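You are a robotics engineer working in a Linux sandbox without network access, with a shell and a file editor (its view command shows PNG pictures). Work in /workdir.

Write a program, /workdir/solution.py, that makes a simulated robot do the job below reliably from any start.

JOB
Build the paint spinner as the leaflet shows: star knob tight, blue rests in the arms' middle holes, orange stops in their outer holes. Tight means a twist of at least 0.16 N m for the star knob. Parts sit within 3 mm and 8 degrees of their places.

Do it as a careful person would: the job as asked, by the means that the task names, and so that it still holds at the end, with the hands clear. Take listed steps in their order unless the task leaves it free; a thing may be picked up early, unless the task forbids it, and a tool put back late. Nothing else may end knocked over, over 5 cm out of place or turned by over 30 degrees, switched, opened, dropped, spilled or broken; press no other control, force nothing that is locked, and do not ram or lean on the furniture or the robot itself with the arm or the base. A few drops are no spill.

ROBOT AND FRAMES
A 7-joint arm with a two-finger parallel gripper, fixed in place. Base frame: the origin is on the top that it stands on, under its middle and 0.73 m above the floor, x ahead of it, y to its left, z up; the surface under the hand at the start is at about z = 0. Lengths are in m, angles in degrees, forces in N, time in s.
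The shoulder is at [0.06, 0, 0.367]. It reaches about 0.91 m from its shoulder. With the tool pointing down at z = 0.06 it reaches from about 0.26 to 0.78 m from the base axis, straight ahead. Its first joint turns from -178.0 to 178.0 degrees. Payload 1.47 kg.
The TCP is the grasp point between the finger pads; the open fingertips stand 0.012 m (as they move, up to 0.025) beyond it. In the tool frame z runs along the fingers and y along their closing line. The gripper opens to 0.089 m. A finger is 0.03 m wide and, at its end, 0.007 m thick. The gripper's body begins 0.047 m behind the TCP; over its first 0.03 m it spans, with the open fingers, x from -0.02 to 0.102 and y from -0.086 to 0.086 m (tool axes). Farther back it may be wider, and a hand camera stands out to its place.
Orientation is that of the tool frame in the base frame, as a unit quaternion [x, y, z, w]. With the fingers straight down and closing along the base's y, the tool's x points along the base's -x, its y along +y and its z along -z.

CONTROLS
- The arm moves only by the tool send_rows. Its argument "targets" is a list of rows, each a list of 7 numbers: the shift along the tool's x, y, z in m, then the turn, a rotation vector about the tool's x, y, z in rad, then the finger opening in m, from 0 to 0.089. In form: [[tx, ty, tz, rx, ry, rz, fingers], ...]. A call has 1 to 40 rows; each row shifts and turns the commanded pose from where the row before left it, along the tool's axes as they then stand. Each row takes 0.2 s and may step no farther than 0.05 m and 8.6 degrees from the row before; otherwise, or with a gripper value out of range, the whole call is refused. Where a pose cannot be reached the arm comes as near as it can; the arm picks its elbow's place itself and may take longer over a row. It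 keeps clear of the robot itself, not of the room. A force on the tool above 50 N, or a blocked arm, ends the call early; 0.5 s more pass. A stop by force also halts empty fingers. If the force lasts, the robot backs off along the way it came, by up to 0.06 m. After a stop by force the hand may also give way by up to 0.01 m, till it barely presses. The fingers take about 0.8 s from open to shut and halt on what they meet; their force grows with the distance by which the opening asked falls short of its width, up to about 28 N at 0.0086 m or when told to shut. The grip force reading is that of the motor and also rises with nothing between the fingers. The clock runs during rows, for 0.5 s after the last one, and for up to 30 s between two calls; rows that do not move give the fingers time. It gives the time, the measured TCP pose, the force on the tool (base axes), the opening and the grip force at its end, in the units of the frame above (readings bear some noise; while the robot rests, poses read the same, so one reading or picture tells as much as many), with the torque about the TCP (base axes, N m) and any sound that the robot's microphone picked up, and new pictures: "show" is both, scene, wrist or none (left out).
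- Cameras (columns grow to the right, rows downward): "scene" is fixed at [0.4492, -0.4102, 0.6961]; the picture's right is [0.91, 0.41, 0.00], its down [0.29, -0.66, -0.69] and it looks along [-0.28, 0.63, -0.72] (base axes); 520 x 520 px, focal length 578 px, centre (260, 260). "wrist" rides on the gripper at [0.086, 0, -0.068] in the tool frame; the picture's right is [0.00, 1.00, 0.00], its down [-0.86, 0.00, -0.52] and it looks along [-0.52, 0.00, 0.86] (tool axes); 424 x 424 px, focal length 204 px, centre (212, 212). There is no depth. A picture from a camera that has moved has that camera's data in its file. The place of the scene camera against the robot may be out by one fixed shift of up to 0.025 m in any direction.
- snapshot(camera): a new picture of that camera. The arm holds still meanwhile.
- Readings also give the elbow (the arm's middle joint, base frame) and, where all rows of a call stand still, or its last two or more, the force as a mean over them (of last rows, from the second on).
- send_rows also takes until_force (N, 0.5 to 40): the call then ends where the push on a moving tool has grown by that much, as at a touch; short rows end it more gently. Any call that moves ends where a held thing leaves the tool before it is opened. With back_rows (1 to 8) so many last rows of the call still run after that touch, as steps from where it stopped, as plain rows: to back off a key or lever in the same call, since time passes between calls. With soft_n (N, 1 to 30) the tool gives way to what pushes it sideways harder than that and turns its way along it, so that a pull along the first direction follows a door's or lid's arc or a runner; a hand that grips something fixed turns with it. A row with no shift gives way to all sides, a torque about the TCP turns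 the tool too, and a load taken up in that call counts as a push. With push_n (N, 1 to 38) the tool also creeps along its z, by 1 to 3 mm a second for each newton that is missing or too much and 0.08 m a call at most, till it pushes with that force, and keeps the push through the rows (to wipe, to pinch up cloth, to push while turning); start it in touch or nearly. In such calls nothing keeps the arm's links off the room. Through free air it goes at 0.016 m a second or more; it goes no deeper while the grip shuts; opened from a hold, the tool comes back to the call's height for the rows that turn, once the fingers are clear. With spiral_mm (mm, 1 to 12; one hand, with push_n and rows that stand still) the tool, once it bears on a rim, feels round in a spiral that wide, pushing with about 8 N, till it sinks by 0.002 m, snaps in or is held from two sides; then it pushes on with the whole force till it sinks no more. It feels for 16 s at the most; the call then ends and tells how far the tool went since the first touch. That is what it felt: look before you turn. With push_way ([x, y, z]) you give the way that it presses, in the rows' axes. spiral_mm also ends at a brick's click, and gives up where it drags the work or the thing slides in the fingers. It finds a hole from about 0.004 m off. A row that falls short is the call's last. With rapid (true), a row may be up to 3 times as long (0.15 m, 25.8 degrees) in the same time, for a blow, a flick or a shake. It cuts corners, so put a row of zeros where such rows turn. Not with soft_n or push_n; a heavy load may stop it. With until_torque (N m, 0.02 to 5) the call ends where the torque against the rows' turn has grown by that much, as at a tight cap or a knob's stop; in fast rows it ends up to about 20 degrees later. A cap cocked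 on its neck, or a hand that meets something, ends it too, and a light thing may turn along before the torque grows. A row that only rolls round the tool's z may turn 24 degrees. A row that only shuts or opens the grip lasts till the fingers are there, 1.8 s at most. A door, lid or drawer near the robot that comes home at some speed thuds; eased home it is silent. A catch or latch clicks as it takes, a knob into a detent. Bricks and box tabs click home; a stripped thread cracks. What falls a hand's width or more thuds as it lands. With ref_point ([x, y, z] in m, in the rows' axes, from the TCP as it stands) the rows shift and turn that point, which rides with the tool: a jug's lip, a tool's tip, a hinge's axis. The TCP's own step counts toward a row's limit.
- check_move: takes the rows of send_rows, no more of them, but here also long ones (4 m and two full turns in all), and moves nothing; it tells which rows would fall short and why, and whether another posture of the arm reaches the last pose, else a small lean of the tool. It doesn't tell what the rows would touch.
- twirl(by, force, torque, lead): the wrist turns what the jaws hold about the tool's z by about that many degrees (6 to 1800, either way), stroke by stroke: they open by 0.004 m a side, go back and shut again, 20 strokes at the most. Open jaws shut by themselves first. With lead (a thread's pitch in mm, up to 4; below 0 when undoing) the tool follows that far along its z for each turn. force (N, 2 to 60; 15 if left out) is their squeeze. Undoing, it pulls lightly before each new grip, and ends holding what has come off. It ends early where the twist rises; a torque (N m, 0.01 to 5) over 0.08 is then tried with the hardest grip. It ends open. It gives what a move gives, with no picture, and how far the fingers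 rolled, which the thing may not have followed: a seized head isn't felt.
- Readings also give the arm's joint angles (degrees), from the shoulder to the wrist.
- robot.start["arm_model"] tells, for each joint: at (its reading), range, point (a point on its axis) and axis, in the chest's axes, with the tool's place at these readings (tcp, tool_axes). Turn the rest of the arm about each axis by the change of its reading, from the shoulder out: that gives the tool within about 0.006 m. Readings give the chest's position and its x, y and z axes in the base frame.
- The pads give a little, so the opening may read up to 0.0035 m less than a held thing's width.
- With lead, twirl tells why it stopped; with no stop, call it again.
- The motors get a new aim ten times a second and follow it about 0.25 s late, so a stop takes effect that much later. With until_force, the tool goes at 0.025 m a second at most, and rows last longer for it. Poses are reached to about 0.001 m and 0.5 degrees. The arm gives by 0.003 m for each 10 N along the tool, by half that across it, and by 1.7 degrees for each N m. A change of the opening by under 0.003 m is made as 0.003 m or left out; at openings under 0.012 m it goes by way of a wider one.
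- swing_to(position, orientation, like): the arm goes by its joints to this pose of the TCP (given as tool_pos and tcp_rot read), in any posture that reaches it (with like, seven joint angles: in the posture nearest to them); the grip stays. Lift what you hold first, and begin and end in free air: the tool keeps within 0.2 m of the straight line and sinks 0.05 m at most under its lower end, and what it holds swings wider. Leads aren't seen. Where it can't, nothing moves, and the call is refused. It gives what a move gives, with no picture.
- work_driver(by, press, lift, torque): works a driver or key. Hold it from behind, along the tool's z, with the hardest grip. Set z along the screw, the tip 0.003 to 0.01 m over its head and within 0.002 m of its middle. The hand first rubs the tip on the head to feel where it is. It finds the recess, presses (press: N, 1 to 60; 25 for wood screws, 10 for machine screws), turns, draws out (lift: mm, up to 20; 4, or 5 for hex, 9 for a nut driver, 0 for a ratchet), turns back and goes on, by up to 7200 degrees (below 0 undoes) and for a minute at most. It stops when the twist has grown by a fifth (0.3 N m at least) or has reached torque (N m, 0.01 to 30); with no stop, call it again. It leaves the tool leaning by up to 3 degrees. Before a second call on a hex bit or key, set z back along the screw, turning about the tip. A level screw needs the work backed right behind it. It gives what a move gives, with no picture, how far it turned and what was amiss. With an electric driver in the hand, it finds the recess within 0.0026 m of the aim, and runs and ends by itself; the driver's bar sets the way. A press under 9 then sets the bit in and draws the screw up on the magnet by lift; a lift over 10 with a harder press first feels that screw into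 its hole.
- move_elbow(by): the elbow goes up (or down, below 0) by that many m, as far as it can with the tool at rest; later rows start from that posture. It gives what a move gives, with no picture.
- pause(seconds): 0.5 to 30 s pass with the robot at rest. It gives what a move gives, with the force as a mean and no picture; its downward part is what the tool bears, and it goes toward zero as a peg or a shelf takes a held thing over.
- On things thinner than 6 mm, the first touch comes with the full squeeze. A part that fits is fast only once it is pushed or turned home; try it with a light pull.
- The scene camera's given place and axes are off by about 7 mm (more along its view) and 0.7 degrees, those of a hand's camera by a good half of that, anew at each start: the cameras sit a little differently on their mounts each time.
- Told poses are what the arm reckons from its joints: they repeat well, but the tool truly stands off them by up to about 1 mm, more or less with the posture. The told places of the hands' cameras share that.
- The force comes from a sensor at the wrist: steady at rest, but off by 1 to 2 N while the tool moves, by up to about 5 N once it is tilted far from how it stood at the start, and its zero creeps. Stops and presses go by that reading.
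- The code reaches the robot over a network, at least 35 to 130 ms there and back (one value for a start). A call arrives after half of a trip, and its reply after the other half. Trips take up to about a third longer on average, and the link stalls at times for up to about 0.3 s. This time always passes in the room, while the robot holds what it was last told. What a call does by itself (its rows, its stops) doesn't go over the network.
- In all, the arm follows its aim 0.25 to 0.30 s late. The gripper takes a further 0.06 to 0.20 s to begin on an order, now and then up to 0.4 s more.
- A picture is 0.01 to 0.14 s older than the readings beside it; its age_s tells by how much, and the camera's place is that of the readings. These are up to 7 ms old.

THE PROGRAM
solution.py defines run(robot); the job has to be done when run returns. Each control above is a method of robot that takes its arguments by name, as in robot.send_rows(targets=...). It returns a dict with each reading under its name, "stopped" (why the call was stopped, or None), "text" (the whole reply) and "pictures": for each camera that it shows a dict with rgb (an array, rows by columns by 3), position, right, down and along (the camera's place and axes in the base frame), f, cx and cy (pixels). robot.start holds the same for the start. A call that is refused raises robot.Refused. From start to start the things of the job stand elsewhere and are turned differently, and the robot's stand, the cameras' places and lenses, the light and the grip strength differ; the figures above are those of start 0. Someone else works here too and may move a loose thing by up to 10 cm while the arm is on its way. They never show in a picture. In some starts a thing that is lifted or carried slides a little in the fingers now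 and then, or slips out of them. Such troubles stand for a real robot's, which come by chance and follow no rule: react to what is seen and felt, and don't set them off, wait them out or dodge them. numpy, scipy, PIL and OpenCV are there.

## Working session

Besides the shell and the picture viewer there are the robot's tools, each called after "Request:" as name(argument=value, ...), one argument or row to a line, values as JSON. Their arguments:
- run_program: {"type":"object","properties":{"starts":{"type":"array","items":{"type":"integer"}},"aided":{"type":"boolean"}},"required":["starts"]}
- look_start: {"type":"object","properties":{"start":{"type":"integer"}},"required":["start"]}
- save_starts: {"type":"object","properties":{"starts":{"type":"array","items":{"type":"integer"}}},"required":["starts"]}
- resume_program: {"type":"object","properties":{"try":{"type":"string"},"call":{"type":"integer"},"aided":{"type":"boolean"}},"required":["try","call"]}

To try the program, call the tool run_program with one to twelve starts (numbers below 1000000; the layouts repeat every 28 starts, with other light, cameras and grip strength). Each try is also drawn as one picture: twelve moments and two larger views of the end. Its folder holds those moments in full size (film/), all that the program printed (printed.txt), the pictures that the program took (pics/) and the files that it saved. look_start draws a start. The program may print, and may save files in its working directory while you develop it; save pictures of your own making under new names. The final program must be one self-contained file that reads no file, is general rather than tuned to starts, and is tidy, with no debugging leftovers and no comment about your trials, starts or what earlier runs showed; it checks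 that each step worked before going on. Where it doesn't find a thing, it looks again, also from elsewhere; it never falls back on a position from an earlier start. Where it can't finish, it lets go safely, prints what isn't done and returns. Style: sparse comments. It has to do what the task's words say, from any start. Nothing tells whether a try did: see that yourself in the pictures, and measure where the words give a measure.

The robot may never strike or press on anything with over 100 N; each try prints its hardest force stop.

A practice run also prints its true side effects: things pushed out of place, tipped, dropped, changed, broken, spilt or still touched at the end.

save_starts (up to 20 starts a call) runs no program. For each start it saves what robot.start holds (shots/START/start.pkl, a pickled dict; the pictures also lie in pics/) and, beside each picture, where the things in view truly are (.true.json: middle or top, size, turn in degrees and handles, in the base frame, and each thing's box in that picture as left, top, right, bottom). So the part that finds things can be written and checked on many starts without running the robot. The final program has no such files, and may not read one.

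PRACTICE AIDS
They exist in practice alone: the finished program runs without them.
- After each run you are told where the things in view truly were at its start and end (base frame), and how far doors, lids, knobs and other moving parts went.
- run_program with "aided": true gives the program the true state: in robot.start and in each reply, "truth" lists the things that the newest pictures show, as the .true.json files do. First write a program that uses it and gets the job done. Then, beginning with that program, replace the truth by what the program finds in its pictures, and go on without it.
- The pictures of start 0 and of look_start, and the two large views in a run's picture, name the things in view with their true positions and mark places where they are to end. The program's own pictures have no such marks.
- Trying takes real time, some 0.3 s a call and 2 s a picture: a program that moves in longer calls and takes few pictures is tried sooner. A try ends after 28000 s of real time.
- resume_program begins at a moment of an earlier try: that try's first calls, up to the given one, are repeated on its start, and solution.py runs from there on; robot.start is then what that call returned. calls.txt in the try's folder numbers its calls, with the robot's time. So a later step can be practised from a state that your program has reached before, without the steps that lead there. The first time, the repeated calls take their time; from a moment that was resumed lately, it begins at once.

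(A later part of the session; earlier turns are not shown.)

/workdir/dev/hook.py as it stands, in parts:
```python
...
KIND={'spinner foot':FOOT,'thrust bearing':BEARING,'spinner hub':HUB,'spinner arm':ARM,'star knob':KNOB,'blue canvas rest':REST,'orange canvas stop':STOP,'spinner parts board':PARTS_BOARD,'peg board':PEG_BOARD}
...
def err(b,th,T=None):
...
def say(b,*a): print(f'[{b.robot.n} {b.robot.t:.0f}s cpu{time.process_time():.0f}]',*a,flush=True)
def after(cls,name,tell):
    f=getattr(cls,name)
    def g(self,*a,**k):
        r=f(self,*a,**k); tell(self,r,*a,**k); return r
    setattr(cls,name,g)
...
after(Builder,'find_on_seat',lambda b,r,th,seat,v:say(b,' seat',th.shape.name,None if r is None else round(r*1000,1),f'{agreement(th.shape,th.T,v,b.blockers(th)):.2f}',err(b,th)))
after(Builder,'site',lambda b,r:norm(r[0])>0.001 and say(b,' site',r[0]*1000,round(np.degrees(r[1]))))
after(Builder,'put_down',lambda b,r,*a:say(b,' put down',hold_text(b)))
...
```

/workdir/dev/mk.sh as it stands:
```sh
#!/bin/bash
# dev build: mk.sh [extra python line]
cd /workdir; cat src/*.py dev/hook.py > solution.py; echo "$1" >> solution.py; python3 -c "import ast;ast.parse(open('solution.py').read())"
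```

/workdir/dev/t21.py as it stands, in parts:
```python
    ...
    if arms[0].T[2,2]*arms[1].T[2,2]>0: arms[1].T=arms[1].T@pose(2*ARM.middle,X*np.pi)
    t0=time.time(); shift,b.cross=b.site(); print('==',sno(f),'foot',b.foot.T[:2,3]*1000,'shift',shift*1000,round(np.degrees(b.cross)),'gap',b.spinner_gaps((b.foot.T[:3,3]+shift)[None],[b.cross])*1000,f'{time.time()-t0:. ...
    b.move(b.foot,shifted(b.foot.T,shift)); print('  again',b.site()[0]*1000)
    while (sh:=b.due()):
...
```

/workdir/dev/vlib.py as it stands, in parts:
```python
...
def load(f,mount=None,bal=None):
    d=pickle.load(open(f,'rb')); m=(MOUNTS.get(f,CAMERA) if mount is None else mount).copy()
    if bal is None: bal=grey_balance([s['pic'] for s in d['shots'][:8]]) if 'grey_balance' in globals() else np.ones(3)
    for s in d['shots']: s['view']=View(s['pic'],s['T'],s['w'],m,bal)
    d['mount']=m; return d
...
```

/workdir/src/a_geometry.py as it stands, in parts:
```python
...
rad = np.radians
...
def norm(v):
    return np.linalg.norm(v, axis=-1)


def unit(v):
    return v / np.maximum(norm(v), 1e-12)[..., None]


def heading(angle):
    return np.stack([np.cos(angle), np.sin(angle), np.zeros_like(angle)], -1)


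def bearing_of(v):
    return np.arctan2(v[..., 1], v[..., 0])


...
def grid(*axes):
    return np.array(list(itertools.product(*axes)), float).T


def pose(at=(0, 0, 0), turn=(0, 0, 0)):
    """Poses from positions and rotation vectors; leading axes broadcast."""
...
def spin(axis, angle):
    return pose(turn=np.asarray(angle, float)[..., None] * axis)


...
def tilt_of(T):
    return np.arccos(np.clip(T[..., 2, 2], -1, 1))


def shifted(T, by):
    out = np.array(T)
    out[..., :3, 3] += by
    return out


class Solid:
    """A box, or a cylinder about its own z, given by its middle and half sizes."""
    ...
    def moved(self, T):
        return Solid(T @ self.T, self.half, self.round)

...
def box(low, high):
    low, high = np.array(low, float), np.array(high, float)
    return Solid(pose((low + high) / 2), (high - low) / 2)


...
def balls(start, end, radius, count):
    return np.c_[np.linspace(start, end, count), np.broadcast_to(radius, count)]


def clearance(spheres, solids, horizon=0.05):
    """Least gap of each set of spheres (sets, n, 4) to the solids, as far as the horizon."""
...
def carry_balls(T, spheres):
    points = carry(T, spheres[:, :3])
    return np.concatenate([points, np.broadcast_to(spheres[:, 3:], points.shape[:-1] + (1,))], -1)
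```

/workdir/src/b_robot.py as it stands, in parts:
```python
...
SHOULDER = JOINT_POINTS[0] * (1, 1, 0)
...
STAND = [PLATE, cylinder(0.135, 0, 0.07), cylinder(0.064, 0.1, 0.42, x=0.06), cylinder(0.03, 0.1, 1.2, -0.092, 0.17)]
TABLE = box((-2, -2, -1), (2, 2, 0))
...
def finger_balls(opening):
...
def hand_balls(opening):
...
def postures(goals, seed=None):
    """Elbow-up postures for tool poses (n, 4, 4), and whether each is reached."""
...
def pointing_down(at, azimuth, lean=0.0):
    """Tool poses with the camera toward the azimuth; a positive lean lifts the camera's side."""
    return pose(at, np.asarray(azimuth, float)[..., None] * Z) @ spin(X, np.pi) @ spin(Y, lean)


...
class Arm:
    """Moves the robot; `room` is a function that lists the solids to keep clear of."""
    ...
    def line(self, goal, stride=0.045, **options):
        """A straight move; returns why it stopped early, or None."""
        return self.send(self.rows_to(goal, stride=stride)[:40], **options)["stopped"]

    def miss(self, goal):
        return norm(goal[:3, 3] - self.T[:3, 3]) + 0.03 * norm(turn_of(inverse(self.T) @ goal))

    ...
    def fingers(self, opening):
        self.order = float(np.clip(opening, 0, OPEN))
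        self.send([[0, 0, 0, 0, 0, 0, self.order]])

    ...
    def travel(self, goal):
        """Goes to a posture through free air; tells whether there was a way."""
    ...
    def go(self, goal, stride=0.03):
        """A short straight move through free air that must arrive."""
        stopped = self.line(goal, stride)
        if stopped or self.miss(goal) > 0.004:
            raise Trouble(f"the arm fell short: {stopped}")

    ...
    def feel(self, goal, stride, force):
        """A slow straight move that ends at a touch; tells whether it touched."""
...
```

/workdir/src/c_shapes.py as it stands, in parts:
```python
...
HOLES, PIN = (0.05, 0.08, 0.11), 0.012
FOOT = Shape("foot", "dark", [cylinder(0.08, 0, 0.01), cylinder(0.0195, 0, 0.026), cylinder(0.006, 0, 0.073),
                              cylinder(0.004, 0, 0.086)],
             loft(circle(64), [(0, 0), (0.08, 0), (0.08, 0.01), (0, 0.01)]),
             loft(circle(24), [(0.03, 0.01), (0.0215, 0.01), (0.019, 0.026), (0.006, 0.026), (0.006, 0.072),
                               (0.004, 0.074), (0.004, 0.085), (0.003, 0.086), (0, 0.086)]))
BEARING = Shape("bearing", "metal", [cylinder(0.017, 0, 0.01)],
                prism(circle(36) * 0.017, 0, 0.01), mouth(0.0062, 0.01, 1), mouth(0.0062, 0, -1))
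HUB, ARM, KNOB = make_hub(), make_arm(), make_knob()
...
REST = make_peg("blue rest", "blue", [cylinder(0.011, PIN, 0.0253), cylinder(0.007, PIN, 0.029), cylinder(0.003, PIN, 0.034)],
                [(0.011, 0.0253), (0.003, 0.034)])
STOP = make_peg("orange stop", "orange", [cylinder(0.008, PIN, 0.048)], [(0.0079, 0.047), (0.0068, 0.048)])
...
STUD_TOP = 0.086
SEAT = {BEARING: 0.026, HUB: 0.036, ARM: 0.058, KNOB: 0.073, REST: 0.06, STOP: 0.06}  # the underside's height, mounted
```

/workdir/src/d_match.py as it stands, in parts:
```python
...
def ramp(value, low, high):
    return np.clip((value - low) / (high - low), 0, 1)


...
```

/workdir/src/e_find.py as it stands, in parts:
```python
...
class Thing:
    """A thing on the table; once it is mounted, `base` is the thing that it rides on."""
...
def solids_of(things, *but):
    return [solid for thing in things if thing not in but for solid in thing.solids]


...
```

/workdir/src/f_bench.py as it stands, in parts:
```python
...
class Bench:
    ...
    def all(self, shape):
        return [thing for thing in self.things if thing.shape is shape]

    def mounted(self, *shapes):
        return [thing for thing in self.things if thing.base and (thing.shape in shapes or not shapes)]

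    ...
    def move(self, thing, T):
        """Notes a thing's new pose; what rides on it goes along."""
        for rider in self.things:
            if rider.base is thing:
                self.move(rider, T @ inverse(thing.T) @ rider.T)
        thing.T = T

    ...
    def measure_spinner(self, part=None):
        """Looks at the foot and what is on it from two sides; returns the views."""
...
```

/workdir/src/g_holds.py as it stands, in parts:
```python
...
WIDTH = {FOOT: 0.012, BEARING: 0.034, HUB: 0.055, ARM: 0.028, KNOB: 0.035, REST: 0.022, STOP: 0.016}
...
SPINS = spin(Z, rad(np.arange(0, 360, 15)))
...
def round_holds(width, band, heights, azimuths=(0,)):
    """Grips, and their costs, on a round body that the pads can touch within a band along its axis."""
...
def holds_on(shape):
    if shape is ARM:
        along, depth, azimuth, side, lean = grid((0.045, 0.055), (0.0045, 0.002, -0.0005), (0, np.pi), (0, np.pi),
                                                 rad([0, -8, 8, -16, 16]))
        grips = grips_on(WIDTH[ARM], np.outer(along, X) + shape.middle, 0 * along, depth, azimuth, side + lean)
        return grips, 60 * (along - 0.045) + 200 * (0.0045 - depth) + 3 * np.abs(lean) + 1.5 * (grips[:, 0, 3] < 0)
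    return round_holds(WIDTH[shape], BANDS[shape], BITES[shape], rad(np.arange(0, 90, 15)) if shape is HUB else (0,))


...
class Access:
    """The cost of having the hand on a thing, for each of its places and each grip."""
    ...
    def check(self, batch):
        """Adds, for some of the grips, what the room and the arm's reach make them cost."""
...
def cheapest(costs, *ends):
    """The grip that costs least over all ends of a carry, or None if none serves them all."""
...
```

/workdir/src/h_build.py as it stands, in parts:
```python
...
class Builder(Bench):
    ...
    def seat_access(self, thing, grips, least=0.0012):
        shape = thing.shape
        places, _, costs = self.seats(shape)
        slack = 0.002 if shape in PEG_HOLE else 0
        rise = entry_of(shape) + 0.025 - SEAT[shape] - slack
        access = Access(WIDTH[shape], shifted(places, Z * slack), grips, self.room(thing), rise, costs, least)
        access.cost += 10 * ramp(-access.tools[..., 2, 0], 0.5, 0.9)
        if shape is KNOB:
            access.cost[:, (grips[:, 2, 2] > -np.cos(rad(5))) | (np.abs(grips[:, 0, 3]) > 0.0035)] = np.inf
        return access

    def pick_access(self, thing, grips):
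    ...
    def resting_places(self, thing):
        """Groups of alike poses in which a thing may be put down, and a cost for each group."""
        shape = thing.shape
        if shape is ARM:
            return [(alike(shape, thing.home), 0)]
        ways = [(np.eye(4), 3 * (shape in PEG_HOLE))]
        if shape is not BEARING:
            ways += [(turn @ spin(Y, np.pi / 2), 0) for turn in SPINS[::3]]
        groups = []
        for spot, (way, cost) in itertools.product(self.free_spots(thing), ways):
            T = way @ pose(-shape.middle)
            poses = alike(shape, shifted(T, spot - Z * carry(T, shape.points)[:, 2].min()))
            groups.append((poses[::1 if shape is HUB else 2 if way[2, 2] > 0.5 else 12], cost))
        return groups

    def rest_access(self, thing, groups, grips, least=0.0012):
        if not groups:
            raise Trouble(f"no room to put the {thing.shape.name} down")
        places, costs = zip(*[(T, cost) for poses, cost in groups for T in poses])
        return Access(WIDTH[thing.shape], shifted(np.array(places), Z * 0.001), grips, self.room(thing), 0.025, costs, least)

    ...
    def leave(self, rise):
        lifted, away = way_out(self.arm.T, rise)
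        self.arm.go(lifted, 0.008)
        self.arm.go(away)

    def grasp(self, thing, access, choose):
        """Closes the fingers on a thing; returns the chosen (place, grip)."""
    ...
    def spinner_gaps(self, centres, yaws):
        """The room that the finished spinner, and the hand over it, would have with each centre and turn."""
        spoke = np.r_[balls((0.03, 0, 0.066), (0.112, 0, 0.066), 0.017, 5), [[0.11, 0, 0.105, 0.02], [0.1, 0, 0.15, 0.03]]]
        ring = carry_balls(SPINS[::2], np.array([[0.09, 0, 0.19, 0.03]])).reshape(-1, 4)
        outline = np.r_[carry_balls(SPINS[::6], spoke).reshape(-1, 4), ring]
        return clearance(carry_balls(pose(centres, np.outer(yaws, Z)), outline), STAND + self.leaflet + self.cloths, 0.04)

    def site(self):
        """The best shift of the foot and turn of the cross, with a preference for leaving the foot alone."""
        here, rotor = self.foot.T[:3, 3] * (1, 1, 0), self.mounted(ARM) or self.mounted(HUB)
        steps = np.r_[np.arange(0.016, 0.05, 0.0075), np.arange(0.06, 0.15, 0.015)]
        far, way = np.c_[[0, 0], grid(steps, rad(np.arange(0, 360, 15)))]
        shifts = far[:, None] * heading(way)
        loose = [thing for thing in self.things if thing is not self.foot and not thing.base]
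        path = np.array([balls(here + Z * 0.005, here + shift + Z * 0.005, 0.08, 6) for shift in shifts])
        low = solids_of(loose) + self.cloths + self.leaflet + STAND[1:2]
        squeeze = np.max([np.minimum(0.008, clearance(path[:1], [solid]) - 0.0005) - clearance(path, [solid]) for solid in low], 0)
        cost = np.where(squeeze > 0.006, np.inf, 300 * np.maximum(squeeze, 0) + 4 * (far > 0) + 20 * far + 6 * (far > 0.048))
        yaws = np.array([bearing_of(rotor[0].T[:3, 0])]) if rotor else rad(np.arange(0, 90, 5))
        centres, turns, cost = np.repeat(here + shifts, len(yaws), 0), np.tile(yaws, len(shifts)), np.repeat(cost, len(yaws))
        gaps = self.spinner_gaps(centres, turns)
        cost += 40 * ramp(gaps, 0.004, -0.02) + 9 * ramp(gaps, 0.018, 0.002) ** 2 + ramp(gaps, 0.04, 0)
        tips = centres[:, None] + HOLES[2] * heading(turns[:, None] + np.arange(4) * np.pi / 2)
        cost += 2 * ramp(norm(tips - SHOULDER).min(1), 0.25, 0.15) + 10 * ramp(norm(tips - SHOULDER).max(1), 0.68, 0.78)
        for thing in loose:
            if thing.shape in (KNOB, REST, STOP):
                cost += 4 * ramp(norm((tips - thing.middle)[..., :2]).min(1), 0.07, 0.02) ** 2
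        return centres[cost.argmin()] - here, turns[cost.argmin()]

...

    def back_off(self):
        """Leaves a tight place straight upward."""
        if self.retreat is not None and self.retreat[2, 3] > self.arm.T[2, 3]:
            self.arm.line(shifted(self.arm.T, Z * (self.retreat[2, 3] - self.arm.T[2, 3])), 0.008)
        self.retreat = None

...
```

```bash
cd /workdir; head -24 runs/014_start0/printed.txt; head -50 runs/014_start0/calls.txt | tr '\n' ';'
```

```text
[15 14s cpu23] stock {} leaflet 3 cloths 6
[21 49s cpu24]  identify arm 3 0.65 err [ 0.3 -0.3 -2. ] tilt 180/180 yaw -0.1 true [ 50. 375.  15.]
[27 60s cpu26]  identify arm 3 0.57 err [-0.9  0.2 -1.7] tilt 0/0 yaw -0.2 true [  4. 406.  15.]
[31 67s cpu26]  identify foot 2 0.51 err [ 0.7 -0.  -0.7] tilt 0/0 true [226. 184.  43.]
[31 67s cpu30] camera [ 0.3  0.9 -2.3] [ 0.5  0.2 -0. ]
[31 67s cpu30]  site [39.8 23.   0. ] 55
[35 75s cpu30]  spinner 2 True err [-0.  -0.6  0.8] tilt 0/0
[35 75s cpu30]  site [32.5 32.5  0. ] 60
[39 80s cpu31]  confirm err [ 0.2 -0.6  0.9] tilt 0/0 true [226. 184.  43.]
[44 90s cpu31]  grasp foot tool az 135 lean -0 side -0 grip [-1.   0.  64.3] pitch -0.2 w 0.012
   stop 45 send_rows stopped in row 5: the force on the tool changed by as much as was asked; the commanded pos [3.8, 3.2, -0.2] [0.2286, 0.1868, 0.0638]
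Trying again: the arm fell short: None
[48 97s cpu31]  site [39.8 23.   0. ] 55
[52 102s cpu31]  spinner 2 True err [ 0.1 -1.   0.8] tilt 0/0
[52 102s cpu31]  site [32.5 32.5  0. ] 60
[56 106s cpu31]  confirm err [ 0.4 -1.   0.8] tilt 0/0 true [229. 187.  43.]
[61 116s cpu31]  grasp foot tool az 135 lean 0 side -0 grip [-0.3  0.  64.5] pitch -0.1 w 0.012
   stop 62 send_rows stopped in row 5: the force on the tool changed by as much as was asked; the commanded pos [4.2, 5.0, -2.7] [0.2325, 0.1894, 0.0643]
Trying again: the arm fell short: None
[66 125s cpu31]  site [32.5 32.5  0. ] 60
[70 130s cpu32]  spinner 2 True err [ 0.2 -0.8  0.9] tilt 0/0
[70 130s cpu32]  site [32.5 32.5  0. ] 60
[74 134s cpu32]  confirm err [ 0.2 -0.9  0.8] tilt 0/0 true [232. 190.  43.]
Trying again: the fingers missed the foot
1 1.0 s send_rows;2 4.5 s swing_to;3 4.6 s snapshot;4 6.0 s swing_to;5 6.1 s snapshot;6 7.6 s swing_to;7 7.7 s snapshot;8 9.1 s swing_to;9 9.2 s snapshot;10 10.7 s swing_to;11 10.8 s snapshot;12 12.2 s swing_to;13 12.2 s snapshot;14 13.6 s swing_to;15 13.7 s snapshot;16 40.2 s swing_to;17 40.3 s snapshot;18 43.6 s swing_to;19 43.6 s snapshot;20 49.2 s swing_to;21 49.3 s snapshot;22 53.5 s swing_to;23 53.6 s snapshot;24 55.9 s swing_to;25 56.0 s snapshot;26 60.1 s swing_to;27 60.1 s snapshot;28 63.6 s swing_to;29 63.6 s snapshot;30 66.9 s swing_to;31 67.0 s snapshot;32 71.9 s swing_to;33 72.0 s snapshot;34 75.2 s swing_to;35 75.3 s snapshot;36 77.1 s send_rows;37 79.6 s swing_to;38 79.7 s check_move;39 79.7 s snapshot;40 82.2 s send_rows;41 86.4 s send_rows;42 87.2 s send_rows;43 88.4 s send_rows;44 89.6 s send_rows;45 91.2 s send_rows;46 92.9 s send_rows;47 95.5 s send_rows;48 97.0 s pause;49 98.6 s swing_to;50 98.7 s snapshot;
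```

View /workdir/runs/014_start0/film.png

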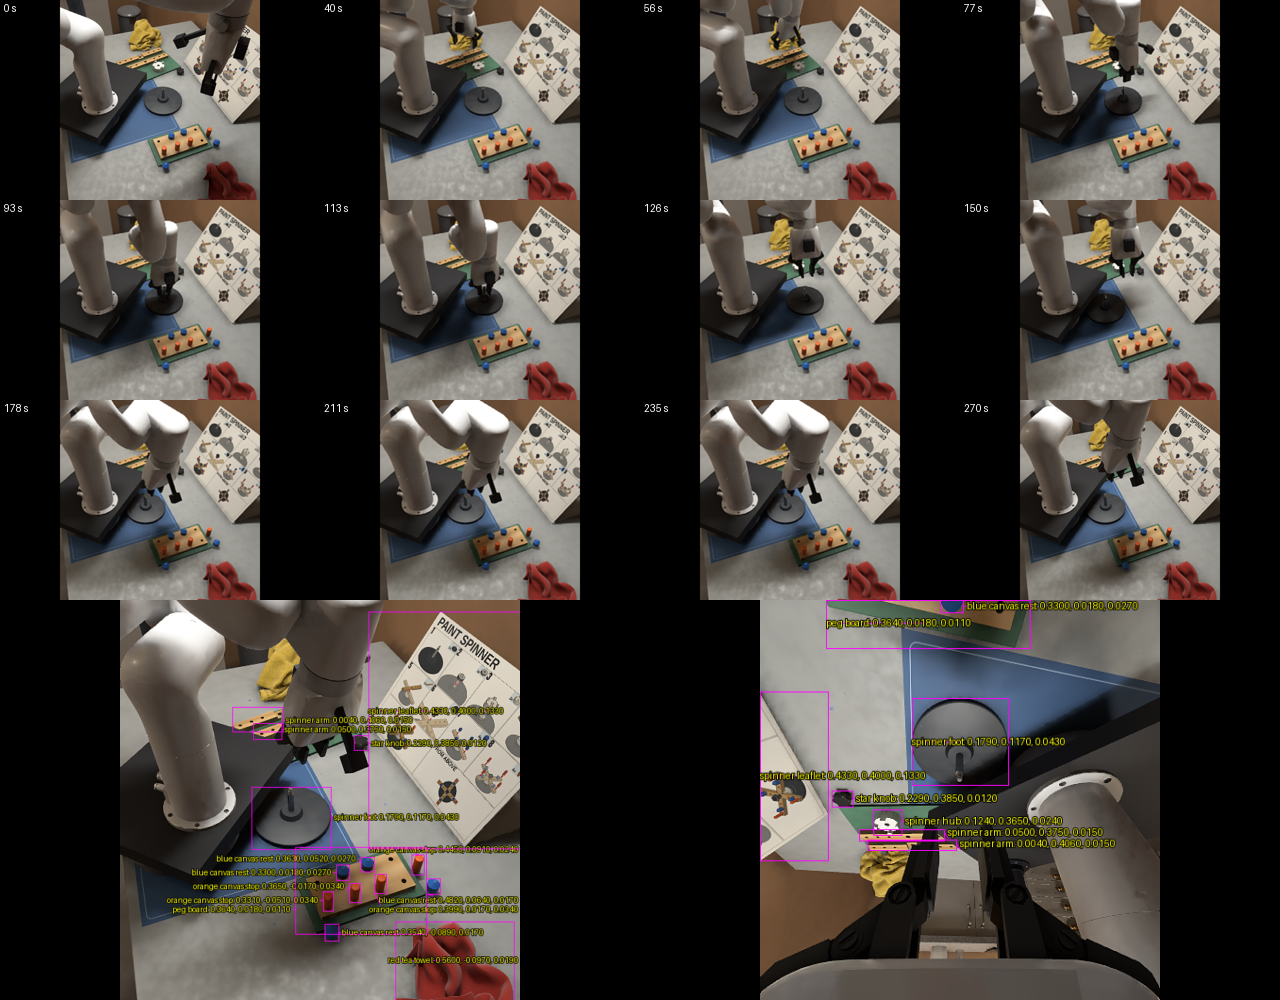

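```bash
cd /workdir && python3 - <<'E'
import pickle
r=pickle.load(open('runs/014_start0/rec.pkl','rb'))
for n in (44,45,46,47):
    name,k,rep=r['log'][n-1]; print(n,name,len(k['targets']),k['targets'][0],rep['tool_pos'],rep['width'],rep['stopped'])
E
cat > dev/p3.py <<'E'
def run(robot):
    tr={t['name']:t for t in robot.start['truth']}
    c=np.array(tr['spinner foot']['centre'])*(1,1,0)
    lf=tr.get('spinner leaflet',dict(centre=[0.466,0.337],yaw=-42)); T=pose((*lf['centre'][:2],0),Z*rad(lf['yaw']))
    room=[box((-0.21,-0.01,0),(0.21,0.01,0.3)).moved(T@pose((0,-0.09,0),X*rad(-27))),box((-0.21,0.04,0),(0.21,0.1,0.26)).moved(T)]
    arm=Arm(robot,lambda:room)
    def snap(tag):
        r=robot.snapshot(camera='wrist')
        f=[x for x in r['truth'] if 'foot' in x['name']][0]; print(tag,f['centre'],f['tilt'],arm.reply['tool_pos'],arm.reply['contact_force'],arm.reply['ft_torque'],arm.opening,(arm.reply['stopped'] or '')[:18]); return np.array(f['centre'])*(1,1,0)
    def go(T):
        q,ok=postures(T[None]); assert ok[0]; arm.travel(q[0])
    for z,az,way,stride,force in ((0.064,135,45,0.001,40),(0.064,135,0,0.002,40),(0.095,135,180,0.002,40),(0.095,135,225,0.004,40),(0.064,135,45,0.004,32)):
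        arm.fingers(0.03)
        go(pointing_down(c+Z*0.14,rad(az))); c=snap(f'pre {z} {az} {way}')
        arm.line(pointing_down(c+Z*z,rad(az))); arm.fingers(0)
        for k in range(2):
            arm.line(shifted(arm.T,heading(rad(way))*0.016),stride=stride,until_force=force); snap(' slide')
        arm.fingers(0.03); c=snap(' open')
        arm.line(shifted(arm.T,Z*0.07))
E
cat src/a_geometry.py src/b_robot.py dev/p3.py > solution.py
```

```text
44 send_rows 1 [0, 0, 0, 0, 0, 0, 0.0] [0.2254, 0.1843, 0.0652] 0.012 None
45 send_rows 13 [8.795075602173156e-06, 0.003769211637304842, -8.177503707590075e-06, 1.6679766872841165e-20, -3.335953374568233e-20, 4.255934428318784e-18, 0.0] [0.2286, 0.1868, 0.0638] 0.012 stopped in row 5: the force on the tool changed by as much as was asked; the commanded pose now lies on the row's line, as far along as the tool got
46 send_rows 1 [0, 0, 0, 0, 0, 0, 0.028] [0.2286, 0.1868, 0.0637] 0.0275 None
47 send_rows 10 [-6.778952208178796e-05, -4.800871577285996e-06, -0.007599696147368525, -5.070610539324003e-20, 1.239547428302682e-19, -8.994939088195867e-18, 0.028] [0.2262, 0.1841, 0.1418] 0.0275 None
```

Request:
run_program(
  starts=[1],
  aided=true,
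)

```text
start 1: the program ran to its end; ended at 66 s after 60 calls; force stops 1, the hardest at 50 N; side effects: none; picture: runs/015_start1/film.png
truly, at the start (base frame, m): spinner foot middle [0.226, 0.184, 0.043], turned -45.0 degrees; spinner hub middle [0.079, 0.328, 0.024], turned -41.0 degrees; spinner arm middle [-0.008, 0.416, 0.015], turned 49.0 degrees; spinner arm middle [0.035, 0.379, 0.015], turned 49.0 degrees; blue canvas rest middle [0.303, -0.011, 0.027], turned -44.0 degrees; blue canvas rest middle [0.336, 0.023, 0.027], turned -44.0 degrees; blue canvas rest middle [0.37, 0.058, 0.027], turned -44.0 degrees; blue canvas rest middle [0.383, 0.126, 0.017], turned -47.0 degrees; orange canvas stop middle [0.339, -0.046, 0.034], turned -44.0 degrees; orange canvas stop middle [0.372, -0.012, 0.034], turned -44.0 degrees; orange canvas stop middle [0.406, 0.023, 0.034], turned -44.0 degrees; orange canvas stop middle [0.439, 0.057, 0.034], turned -44.0 degrees; star knob middle [0.162, 0.409, 0.02], turned 4.0 degrees; red tea towel middle [0.56, -0.097, 0.019], its own corners [[0.561, -0.046, 0.001], [0.475, -0.085, 0.024], [0.479, -0.14, 0.003], [0.655, -0.185, 0.001]], 33% lying open; peg board middle [0.371, 0.023, 0.011], turned -44.0 degrees
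truly, at the end (base frame, m): spinner foot middle [0.242, 0.201, 0.043], turned -30.0 degrees; spinner hub middle [0.079, 0.328, 0.024], turned -41.0 degrees; spinner arm middle [-0.008, 0.416, 0.015], turned 49.0 degrees; spinner arm middle [0.035, 0.379, 0.015], turned 49.0 degrees; blue canvas rest middle [0.303, -0.011, 0.027], turned -44.0 degrees; blue canvas rest middle [0.336, 0.023, 0.027], turned -44.0 degrees; blue canvas rest middle [0.37, 0.058, 0.027], turned -44.0 degrees; blue canvas rest middle [0.383, 0.126, 0.017], turned -47.0 degrees; orange canvas stop middle [0.339, -0.046, 0.034], turned -44.0 degrees; orange canvas stop middle [0.372, -0.012, 0.034], turned -44.0 degrees; orange canvas stop middle [0.406, 0.023, 0.034], turned -44.0 degrees; orange canvas stop middle [0.439, 0.057, 0.034], turned -44.0 degrees; star knob middle [0.162, 0.409, 0.02], turned 4.0 degrees; peg board middle [0.371, 0.023, 0.011], turned -44.0 degrees; spinner leaflet middle [0.466, 0.337, 0.133], turned -42.0 degrees; spinner parts board middle [0.044, 0.371, 0.004], turned -41.0 degrees
pre 0.064 135 45 [0.226, 0.184, 0.043] 0 [0.2252, 0.184, 0.1401] [0.1, 0.0, 0.0] [0.0, 0.01, -0.01] 0.03 
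 slide [0.236, 0.193, 0.043] 0 [0.235, 0.1926, 0.0603] [-1.2, -2.1, -12.1] [0.07, 0.01, -0.01] 0.012 
 slide [0.25, 0.207, 0.043] 0 [0.2492, 0.2065, 0.0602] [-1.7, -2.2, -6.1] [-0.06, 0.05, 0.01] 0.012 
 open [0.25, 0.207, 0.043] 0 [0.2494, 0.2067, 0.0603] [0.1, 0.2, 0.2] [-0.02, 0.03, 0.0] 0.0296 
pre 0.064 135 0 [0.25, 0.207, 0.043] 0 [0.25, 0.2072, 0.1397] [0.1, -0.1, -0.1] [0.02, 0.02, 0.0] 0.0296 
 slide [0.258, 0.205, 0.043] 0 [0.2596, 0.2035, 0.0633] [-13.1, -2.5, 3.1] [-0.05, 0.12, -0.04] 0.012 
 slide [0.275, 0.205, 0.043] 0 [0.277, 0.2029, 0.0616] [-8.3, -3.1, 0.1] [0.12, 0.12, 0.03] 0.012 
 open [0.275, 0.205, 0.043] 0 [0.277, 0.2029, 0.0616] [0.0, 0.1, 0.1] [-0.01, 0.0, -0.01] 0.0296 
pre 0.095 135 180 [0.275, 0.205, 0.043] 0 [0.2755, 0.2053, 0.1395] [0.3, 0.5, -0.2] [-0.06, 0.05, 0.0] 0.0296 
 slide [0.265, 0.207, 0.043] 0 [0.264, 0.2073, 0.0972] [10.2, 2.9, 0.1] [-0.03, -0.11, 0.0] 0.0076 
 slide [0.248, 0.207, 0.043] 0 [0.2471, 0.2081, 0.0973] [10.2, 2.8, 0.1] [0.02, -0.07, 0.03] 0.0072 
 open [0.248, 0.207, 0.043] 0 [0.2471, 0.2081, 0.0972] [0.4, 0.1, 0.2] [0.0, 0.06, -0.01] 0.03 
pre 0.095 135 225 [0.248, 0.207, 0.043] 0 [0.2481, 0.2068, 0.1403] [-0.1, -0.1, 0.1] [0.02, -0.01, -0.01] 0.03 
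 slide [0.24, 0.2, 0.043] 0 [0.2399, 0.1996, 0.0973] [6.7, 6.9, -0.3] [0.04, -0.06, -0.01] 0.0072 
 slide [0.23, 0.189, 0.043] 0 [0.2293, 0.1887, 0.0971] [7.4, 6.8, -1.1] [0.06, 0.05, 0.0] 0.0072 
 open [0.23, 0.189, 0.043] 0 [0.2293, 0.1887, 0.0971] [0.1, 0.3, 0.4] [-0.03, 0.02, 0.0] 0.03 
pre 0.064 135 45 [0.23, 0.189, 0.043] 0 [0.2304, 0.1888, 0.1404] [-0.2, 0.2, 0.1] [-0.02, -0.02, 0.0] 0.03 
 slide [0.237, 0.196, 0.043] 0 [0.2365, 0.1954, 0.0613] [4.7, 4.5, -3.6] [0.1, -0.16, 0.0] 0.0116 stopped in row 4: 
 slide [0.24, 0.199, 0.043] 0 [0.2395, 0.1988, 0.0606] [-2.3, -2.2, -9.9] [0.09, -0.1, 0.01] 0.0116 
 open [0.242, 0.201, 0.043] 0 [0.2416, 0.2008, 0.0596] [0.0, 0.4, 0.4] [-0.06, 0.01, -0.01] 0.0304
```

```bash
cd /workdir && python3 - <<'E'
s=open('src/h_build.py').read()
old=s[s.index("    def site(self):"):s.index("    def back_off(")]
new='''    def sites(self):
        """Shifts of the foot, each with its best turn of the cross, best first."""
        here, rotor = self.foot.T[:3, 3] * (1, 1, 0), self.mounted(ARM) or self.mounted(HUB)
        far, way = np.c_[[0, 0], grid(np.r_[np.arange(0.016, 0.05, 0.0075), np.arange(0.06, 0.17, 0.015)], rad(np.arange(0, 360, 15)))]
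        shifts = far[:, None] * heading(way)
        loose = [thing for thing in self.things if thing is not self.foot and not thing.base]
        path = np.array([balls(here + Z * 0.005, here + shift + Z * 0.005, FOOT.radius, 6) for shift in shifts])
        gaps = np.array([clearance(path, [solid]) for solid in solids_of(loose) + self.cloths + self.leaflet + STAND[1:2]])
        squeeze = (np.minimum(0.008, gaps[:, :1]) - gaps).max(0)
        effort = 4 + 20 * far + 300 * np.maximum(squeeze, 0) + 6 * (norm(here + shifts - self.foot.home[:3, 3]) > 0.048)
        effort = np.where(squeeze > 0.006, np.inf, effort * (far > 0))

        yaws = np.array([bearing_of(rotor[0].T[:3, 0])]) if rotor else rad(np.arange(0, 90, 5))
        centres, turns = np.repeat(here + shifts, len(yaws), 0), np.tile(yaws, len(shifts))
        gaps = self.spinner_gaps(centres, turns)
        cost = 40 * ramp(gaps, 0.004, -0.02) + 9 * ramp(gaps, 0.018, 0.002) ** 2 + ramp(gaps, 0.04, 0)
        tips = centres[:, None] + HOLES[2] * heading(turns[:, None] + np.arange(4) * np.pi / 2)
        cost += 8 * ramp(norm(tips - SHOULDER).min(1), 0.24, 0.1) ** 2 + 10 * ramp(norm(tips - SHOULDER).max(1), 0.68, 0.78)
        for thing in loose:
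            if thing.shape in (KNOB, REST, STOP):
                cost += 4 * ramp(norm((tips - thing.middle)[..., :2]).min(1), 0.07, 0.02) ** 2
        cost = cost.reshape(len(shifts), len(yaws)) + effort[:, None]
        return [(shifts[i], yaws[cost[i].argmin()]) for i in np.argsort(cost.min(1))]

    def make_room(self):
        """Slides the foot if the arms would not have room where it stands."""
        for _ in range(3):
            if self.sites()[0][0].any():
                self.measure_spinner()
            for shift, self.cross in self.sites():
                if not shift.any():
                    return
                if self.slide_foot(shift):
                    break

    def slide_foot(self, shift):
        """Drags the foot by its spindle; tells whether there was a grip for that."""
        foot = self.foot
        top = max([0.04] + [SEAT[thing.shape] + thing.shape.height for thing in self.mounted(BEARING, HUB, ARM)])
        width, band = (WIDTH[KNOB], (0.086, 0.095)) if self.mounted(KNOB) else (WIDTH[FOOT], (top, STUD_TOP))
        grips, costs = round_holds(width, band, (band[0] + 0.008, band[1] - 0.005), bearing_of(shift) + rad([45, 90, 135, -45, -90, -135]))
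        costs = costs + 3 * np.abs(grips[:, 0, :3] @ unit(shift))
        grips, solids = grips @ pose(-foot.T[:3, 3]) @ foot.T, self.room(foot, *self.mounted())
        riders = solids_of(self.mounted(), *self.mounted(KNOB)) + foot.solids[:2]
        ends = [Access(width, shifted(foot.T, by)[None], grips, solids + [solid.moved(pose(by)) for solid in riders],
                       STUD_TOP + 0.02 - band[0]) for by in (0 * shift, shift)]
        if cheapest(costs, *ends) is None:
            return False
        self.grasp(foot, ends[0], lambda: cheapest(costs, *ends))
        start = self.arm.T
        self.arm.line(shifted(start, Z * 0.003))  # takes some of its weight off the table
        self.arm.feel(shifted(start, shift + Z * 0.003), 0.002, 30)
        self.arm.fingers(width + 0.018)
        self.move(foot, shifted(foot.T, (self.arm.T - start)[:3, 3] * (1, 1, 0)))
        self.leave(ends[0].rise)
        self.retreat = None
        self.measure_spinner()
        return True

'''
s=s.replace(old,new)
open('src/h_build.py','w').write(s)
s=open('src/b_robot.py').read()
s=s.replace("self.miss(goal) > 0.004:","self.miss(goal) > 0.008:")
open('src/b_robot.py','w').write(s)
s=open('dev/hook.py').read()
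s=s.replace("after(Builder,'site',lambda b,r:norm(r[0])>0.001 and say(b,' site',r[0]*1000,round(np.degrees(r[1]))))","after(Builder,'slide_foot',lambda b,r,s:r and say(b,' slid',s*1000,round(np.degrees(b.cross)),err(b,b.foot)))")
open('dev/hook.py','w').write(s)
s=open('dev/t21.py').read()
s=s.replace("b.site()[0]","b.sites()[0][0]").replace("b.site()","b.sites()[0]")
open('dev/t21.py','w').write(s)
E
cat > dev/t23.py <<'E'
exec(open('dev/vlib.py').read())
SH={s.name:s for s in KIND.values()}
class R: start=pickle.load(open('shots/0/start.pkl','rb'))
def mk(s):
    b=Builder(R); b.leaflet,b.cloths=[[Solid(*x) for x in y] for y in pickle.load(open(f'dev/room{s}.pkl','rb'))]
    b.things=[Thing(SH[n],T) for n,T in pickle.load(open(f'dev/stock{s}.pkl','rb'))]; return b
def why(b,th):
    grips,costs=holds_on(th.shape); a=b.pick_access(th,grips); ok=np.isfinite(a.cost); w=a.width
    T=a.tools[ok]; print(th.shape.name,th.middle*1000,np.degrees(tilt_of(th.T)),ok.sum())
    for nm,sol in (('table',[TABLE]),('stand',STAND),('leaf',b.leaflet),('cloth',b.cloths),('things',solids_of(b.things,th))):
        print(' ',nm,[(clearance(carry_balls(T,sp),sol)>m).sum() for sp,m in ((finger_balls(w+.007),.0012),(hand_balls(w+.014),.005))])
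    a.check(np.arange(len(grips))); i=np.nonzero(np.isfinite(a.cost)); print(len(i[0]),sorted(set(np.round(np.degrees(np.arcsin(a.tools[i][:,2,0]))))))
b=mk(23); why(b,b.all(ARM)[0]); why(b,b.all(ARM)[1])
b=mk(16); why(b,b.all(KNOB)[0])
E
export OMP_NUM_THREADS=1 OPENBLAS_NUM_THREADS=1; python3 dev/t23.py
```

```text
arm [ 59.71 372.79  15.64] 179.32325735399624 600
  table [np.int64(600), np.int64(600)]
  stand [np.int64(600), np.int64(586)]
  leaf [np.int64(600), np.int64(600)]
  cloth [np.int64(600), np.int64(600)]
  things [np.int64(260), np.int64(600)]
228 [np.float64(-16.0), np.float64(-15.0), np.float64(-8.0), np.float64(-7.0), np.float64(0.0), np.float64(7.0), np.float64(8.0), np.float64(15.0), np.float64(16.0)]
arm [ 14.96 453.15  12.07] 30.50211158930715 360
  table [np.int64(144), np.int64(360)]
  stand [np.int64(360), np.int64(360)]
  leaf [np.int64(360), np.int64(360)]
  cloth [np.int64(180), np.int64(7)]
  things [np.int64(360), np.int64(360)]
0 []
star knob [245.96 420.76  11.63] 179.99887182865982 3432
  table [np.int64(768), np.int64(2328)]
  stand [np.int64(3432), np.int64(3432)]
  leaf [np.int64(3432), np.int64(2569)]
  cloth [np.int64(3432), np.int64(3432)]
  things [np.int64(3432), np.int64(2490)]
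451 [np.float64(-30.0), np.float64(-15.0), np.float64(0.0), np.float64(15.0), np.float64(30.0), np.float64(45.0)]
```

```bash
cd /workdir && python3 - <<'E'
s=open('src/h_build.py').read()
s=s.replace("ways += [(turn @ spin(Y, np.pi / 2), 0) for turn in SPINS[::3]]","ways += [(turn @ spin(Y, rad(tilt)), 0) for turn in SPINS[::3] for tilt in ((75, 100) if shape is KNOB else (90,))]")
s=s.replace("shifted(np.array(places), Z * 0.001), grips, self.room(thing), 0.025, costs, least)","shifted(np.array(places), Z * 0.002), grips, self.room(thing), 0.025, costs, least)")
s=s.replace("access = Access(WIDTH[shape], shifted(places, Z * slack), grips, self.room(thing), rise, costs, least)","access = Access(WIDTH[shape], shifted(places, Z * slack), grips, self.room(thing), rise, costs, least)")
open('src/h_build.py','w').write(s)
s=open('src/g_holds.py').read()
s=s.replace("grid((0.045, 0.055), (0.0045","grid((0.045, 0.06, 0.08, 0.105), (0.0045")
open('src/g_holds.py','w').write(s)
E
export OMP_NUM_THREADS=1 OPENBLAS_NUM_THREADS=1; cat >> dev/t23.py <<'E'
b=mk(23)
for c in b.cloths: print(c.T[:3,3]*1000,c.half*1000,np.degrees(bearing_of(c.T[:3,0])))
E
python3 dev/t23.py | tail -22; (python3 dev/t21.py "slice(7,8)" > /tmp/a.txt 2>&1 & python3 dev/t21.py "slice(12,13)" > /tmp/b.txt 2>&1; wait); cat /tmp/a.txt /tmp/b.txt | grep -v "again \[0. 0. 0.\]"; dev/mk.sh
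```

```text
  things [np.int64(512), np.int64(1182)]
398 [np.float64(-16.0), np.float64(-15.0), np.float64(-8.0), np.float64(-7.0), np.float64(0.0), np.float64(7.0), np.float64(8.0), np.float64(15.0), np.float64(16.0)]
arm [ 14.96 453.15  12.07] 30.50211158930715 720
  table [np.int64(288), np.int64(720)]
  stand [np.int64(720), np.int64(720)]
  leaf [np.int64(720), np.int64(720)]
  cloth [np.int64(438), np.int64(99)]
  things [np.int64(720), np.int64(720)]
29 [np.float64(-15.0), np.float64(-14.0), np.float64(-8.0), np.float64(-7.0), np.float64(-0.0), np.float64(7.0), np.float64(15.0)]
star knob [245.96 420.76  11.63] 179.99887182865982 3432
  table [np.int64(768), np.int64(2328)]
  stand [np.int64(3432), np.int64(3432)]
  leaf [np.int64(3432), np.int64(2569)]
  cloth [np.int64(3432), np.int64(3432)]
  things [np.int64(3432), np.int64(2490)]
451 [np.float64(-30.0), np.float64(-15.0), np.float64(0.0), np.float64(15.0), np.float64(30.0), np.float64(45.0)]
[-48.15 577.35  20.  ] [73.43 89.84 20.  ] 21.370620727539062
[ 563.13 -101.17   20.  ] [66.94 85.47 20.  ] 5.079607963562013
[-41.38 567.58  50.  ] [64.49 82.78 20.  ] 15.255120277404785
[553.75 -97.5   50.  ] [70.95 61.28 20.  ] 89.99999999999999
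[-38.69 561.66  80.  ] [53.76 76.63 20.  ] 20.772254943847656
[545.  -92.5  80. ] [60.2  49.45 20.  ] 89.99999999999999
== 16 foot [330. 290.] shift [0. 0. 0.] 0 gap [40.] 0.1s
  REGRASP star knob 180 az-34 l45 c2.1 -> [108. 388.  32.] tilt 100 az45 l-35 c15.8 4.3s
  REGRASP star knob 100 az-135 l-40 c2.6 -> [240. 400.   2.] tilt 0 az-30 l60 c8.0 4.2s
== 23 foot [227. 184.] shift [23. 40.  0.] 70 gap [19.] 0.1s
```

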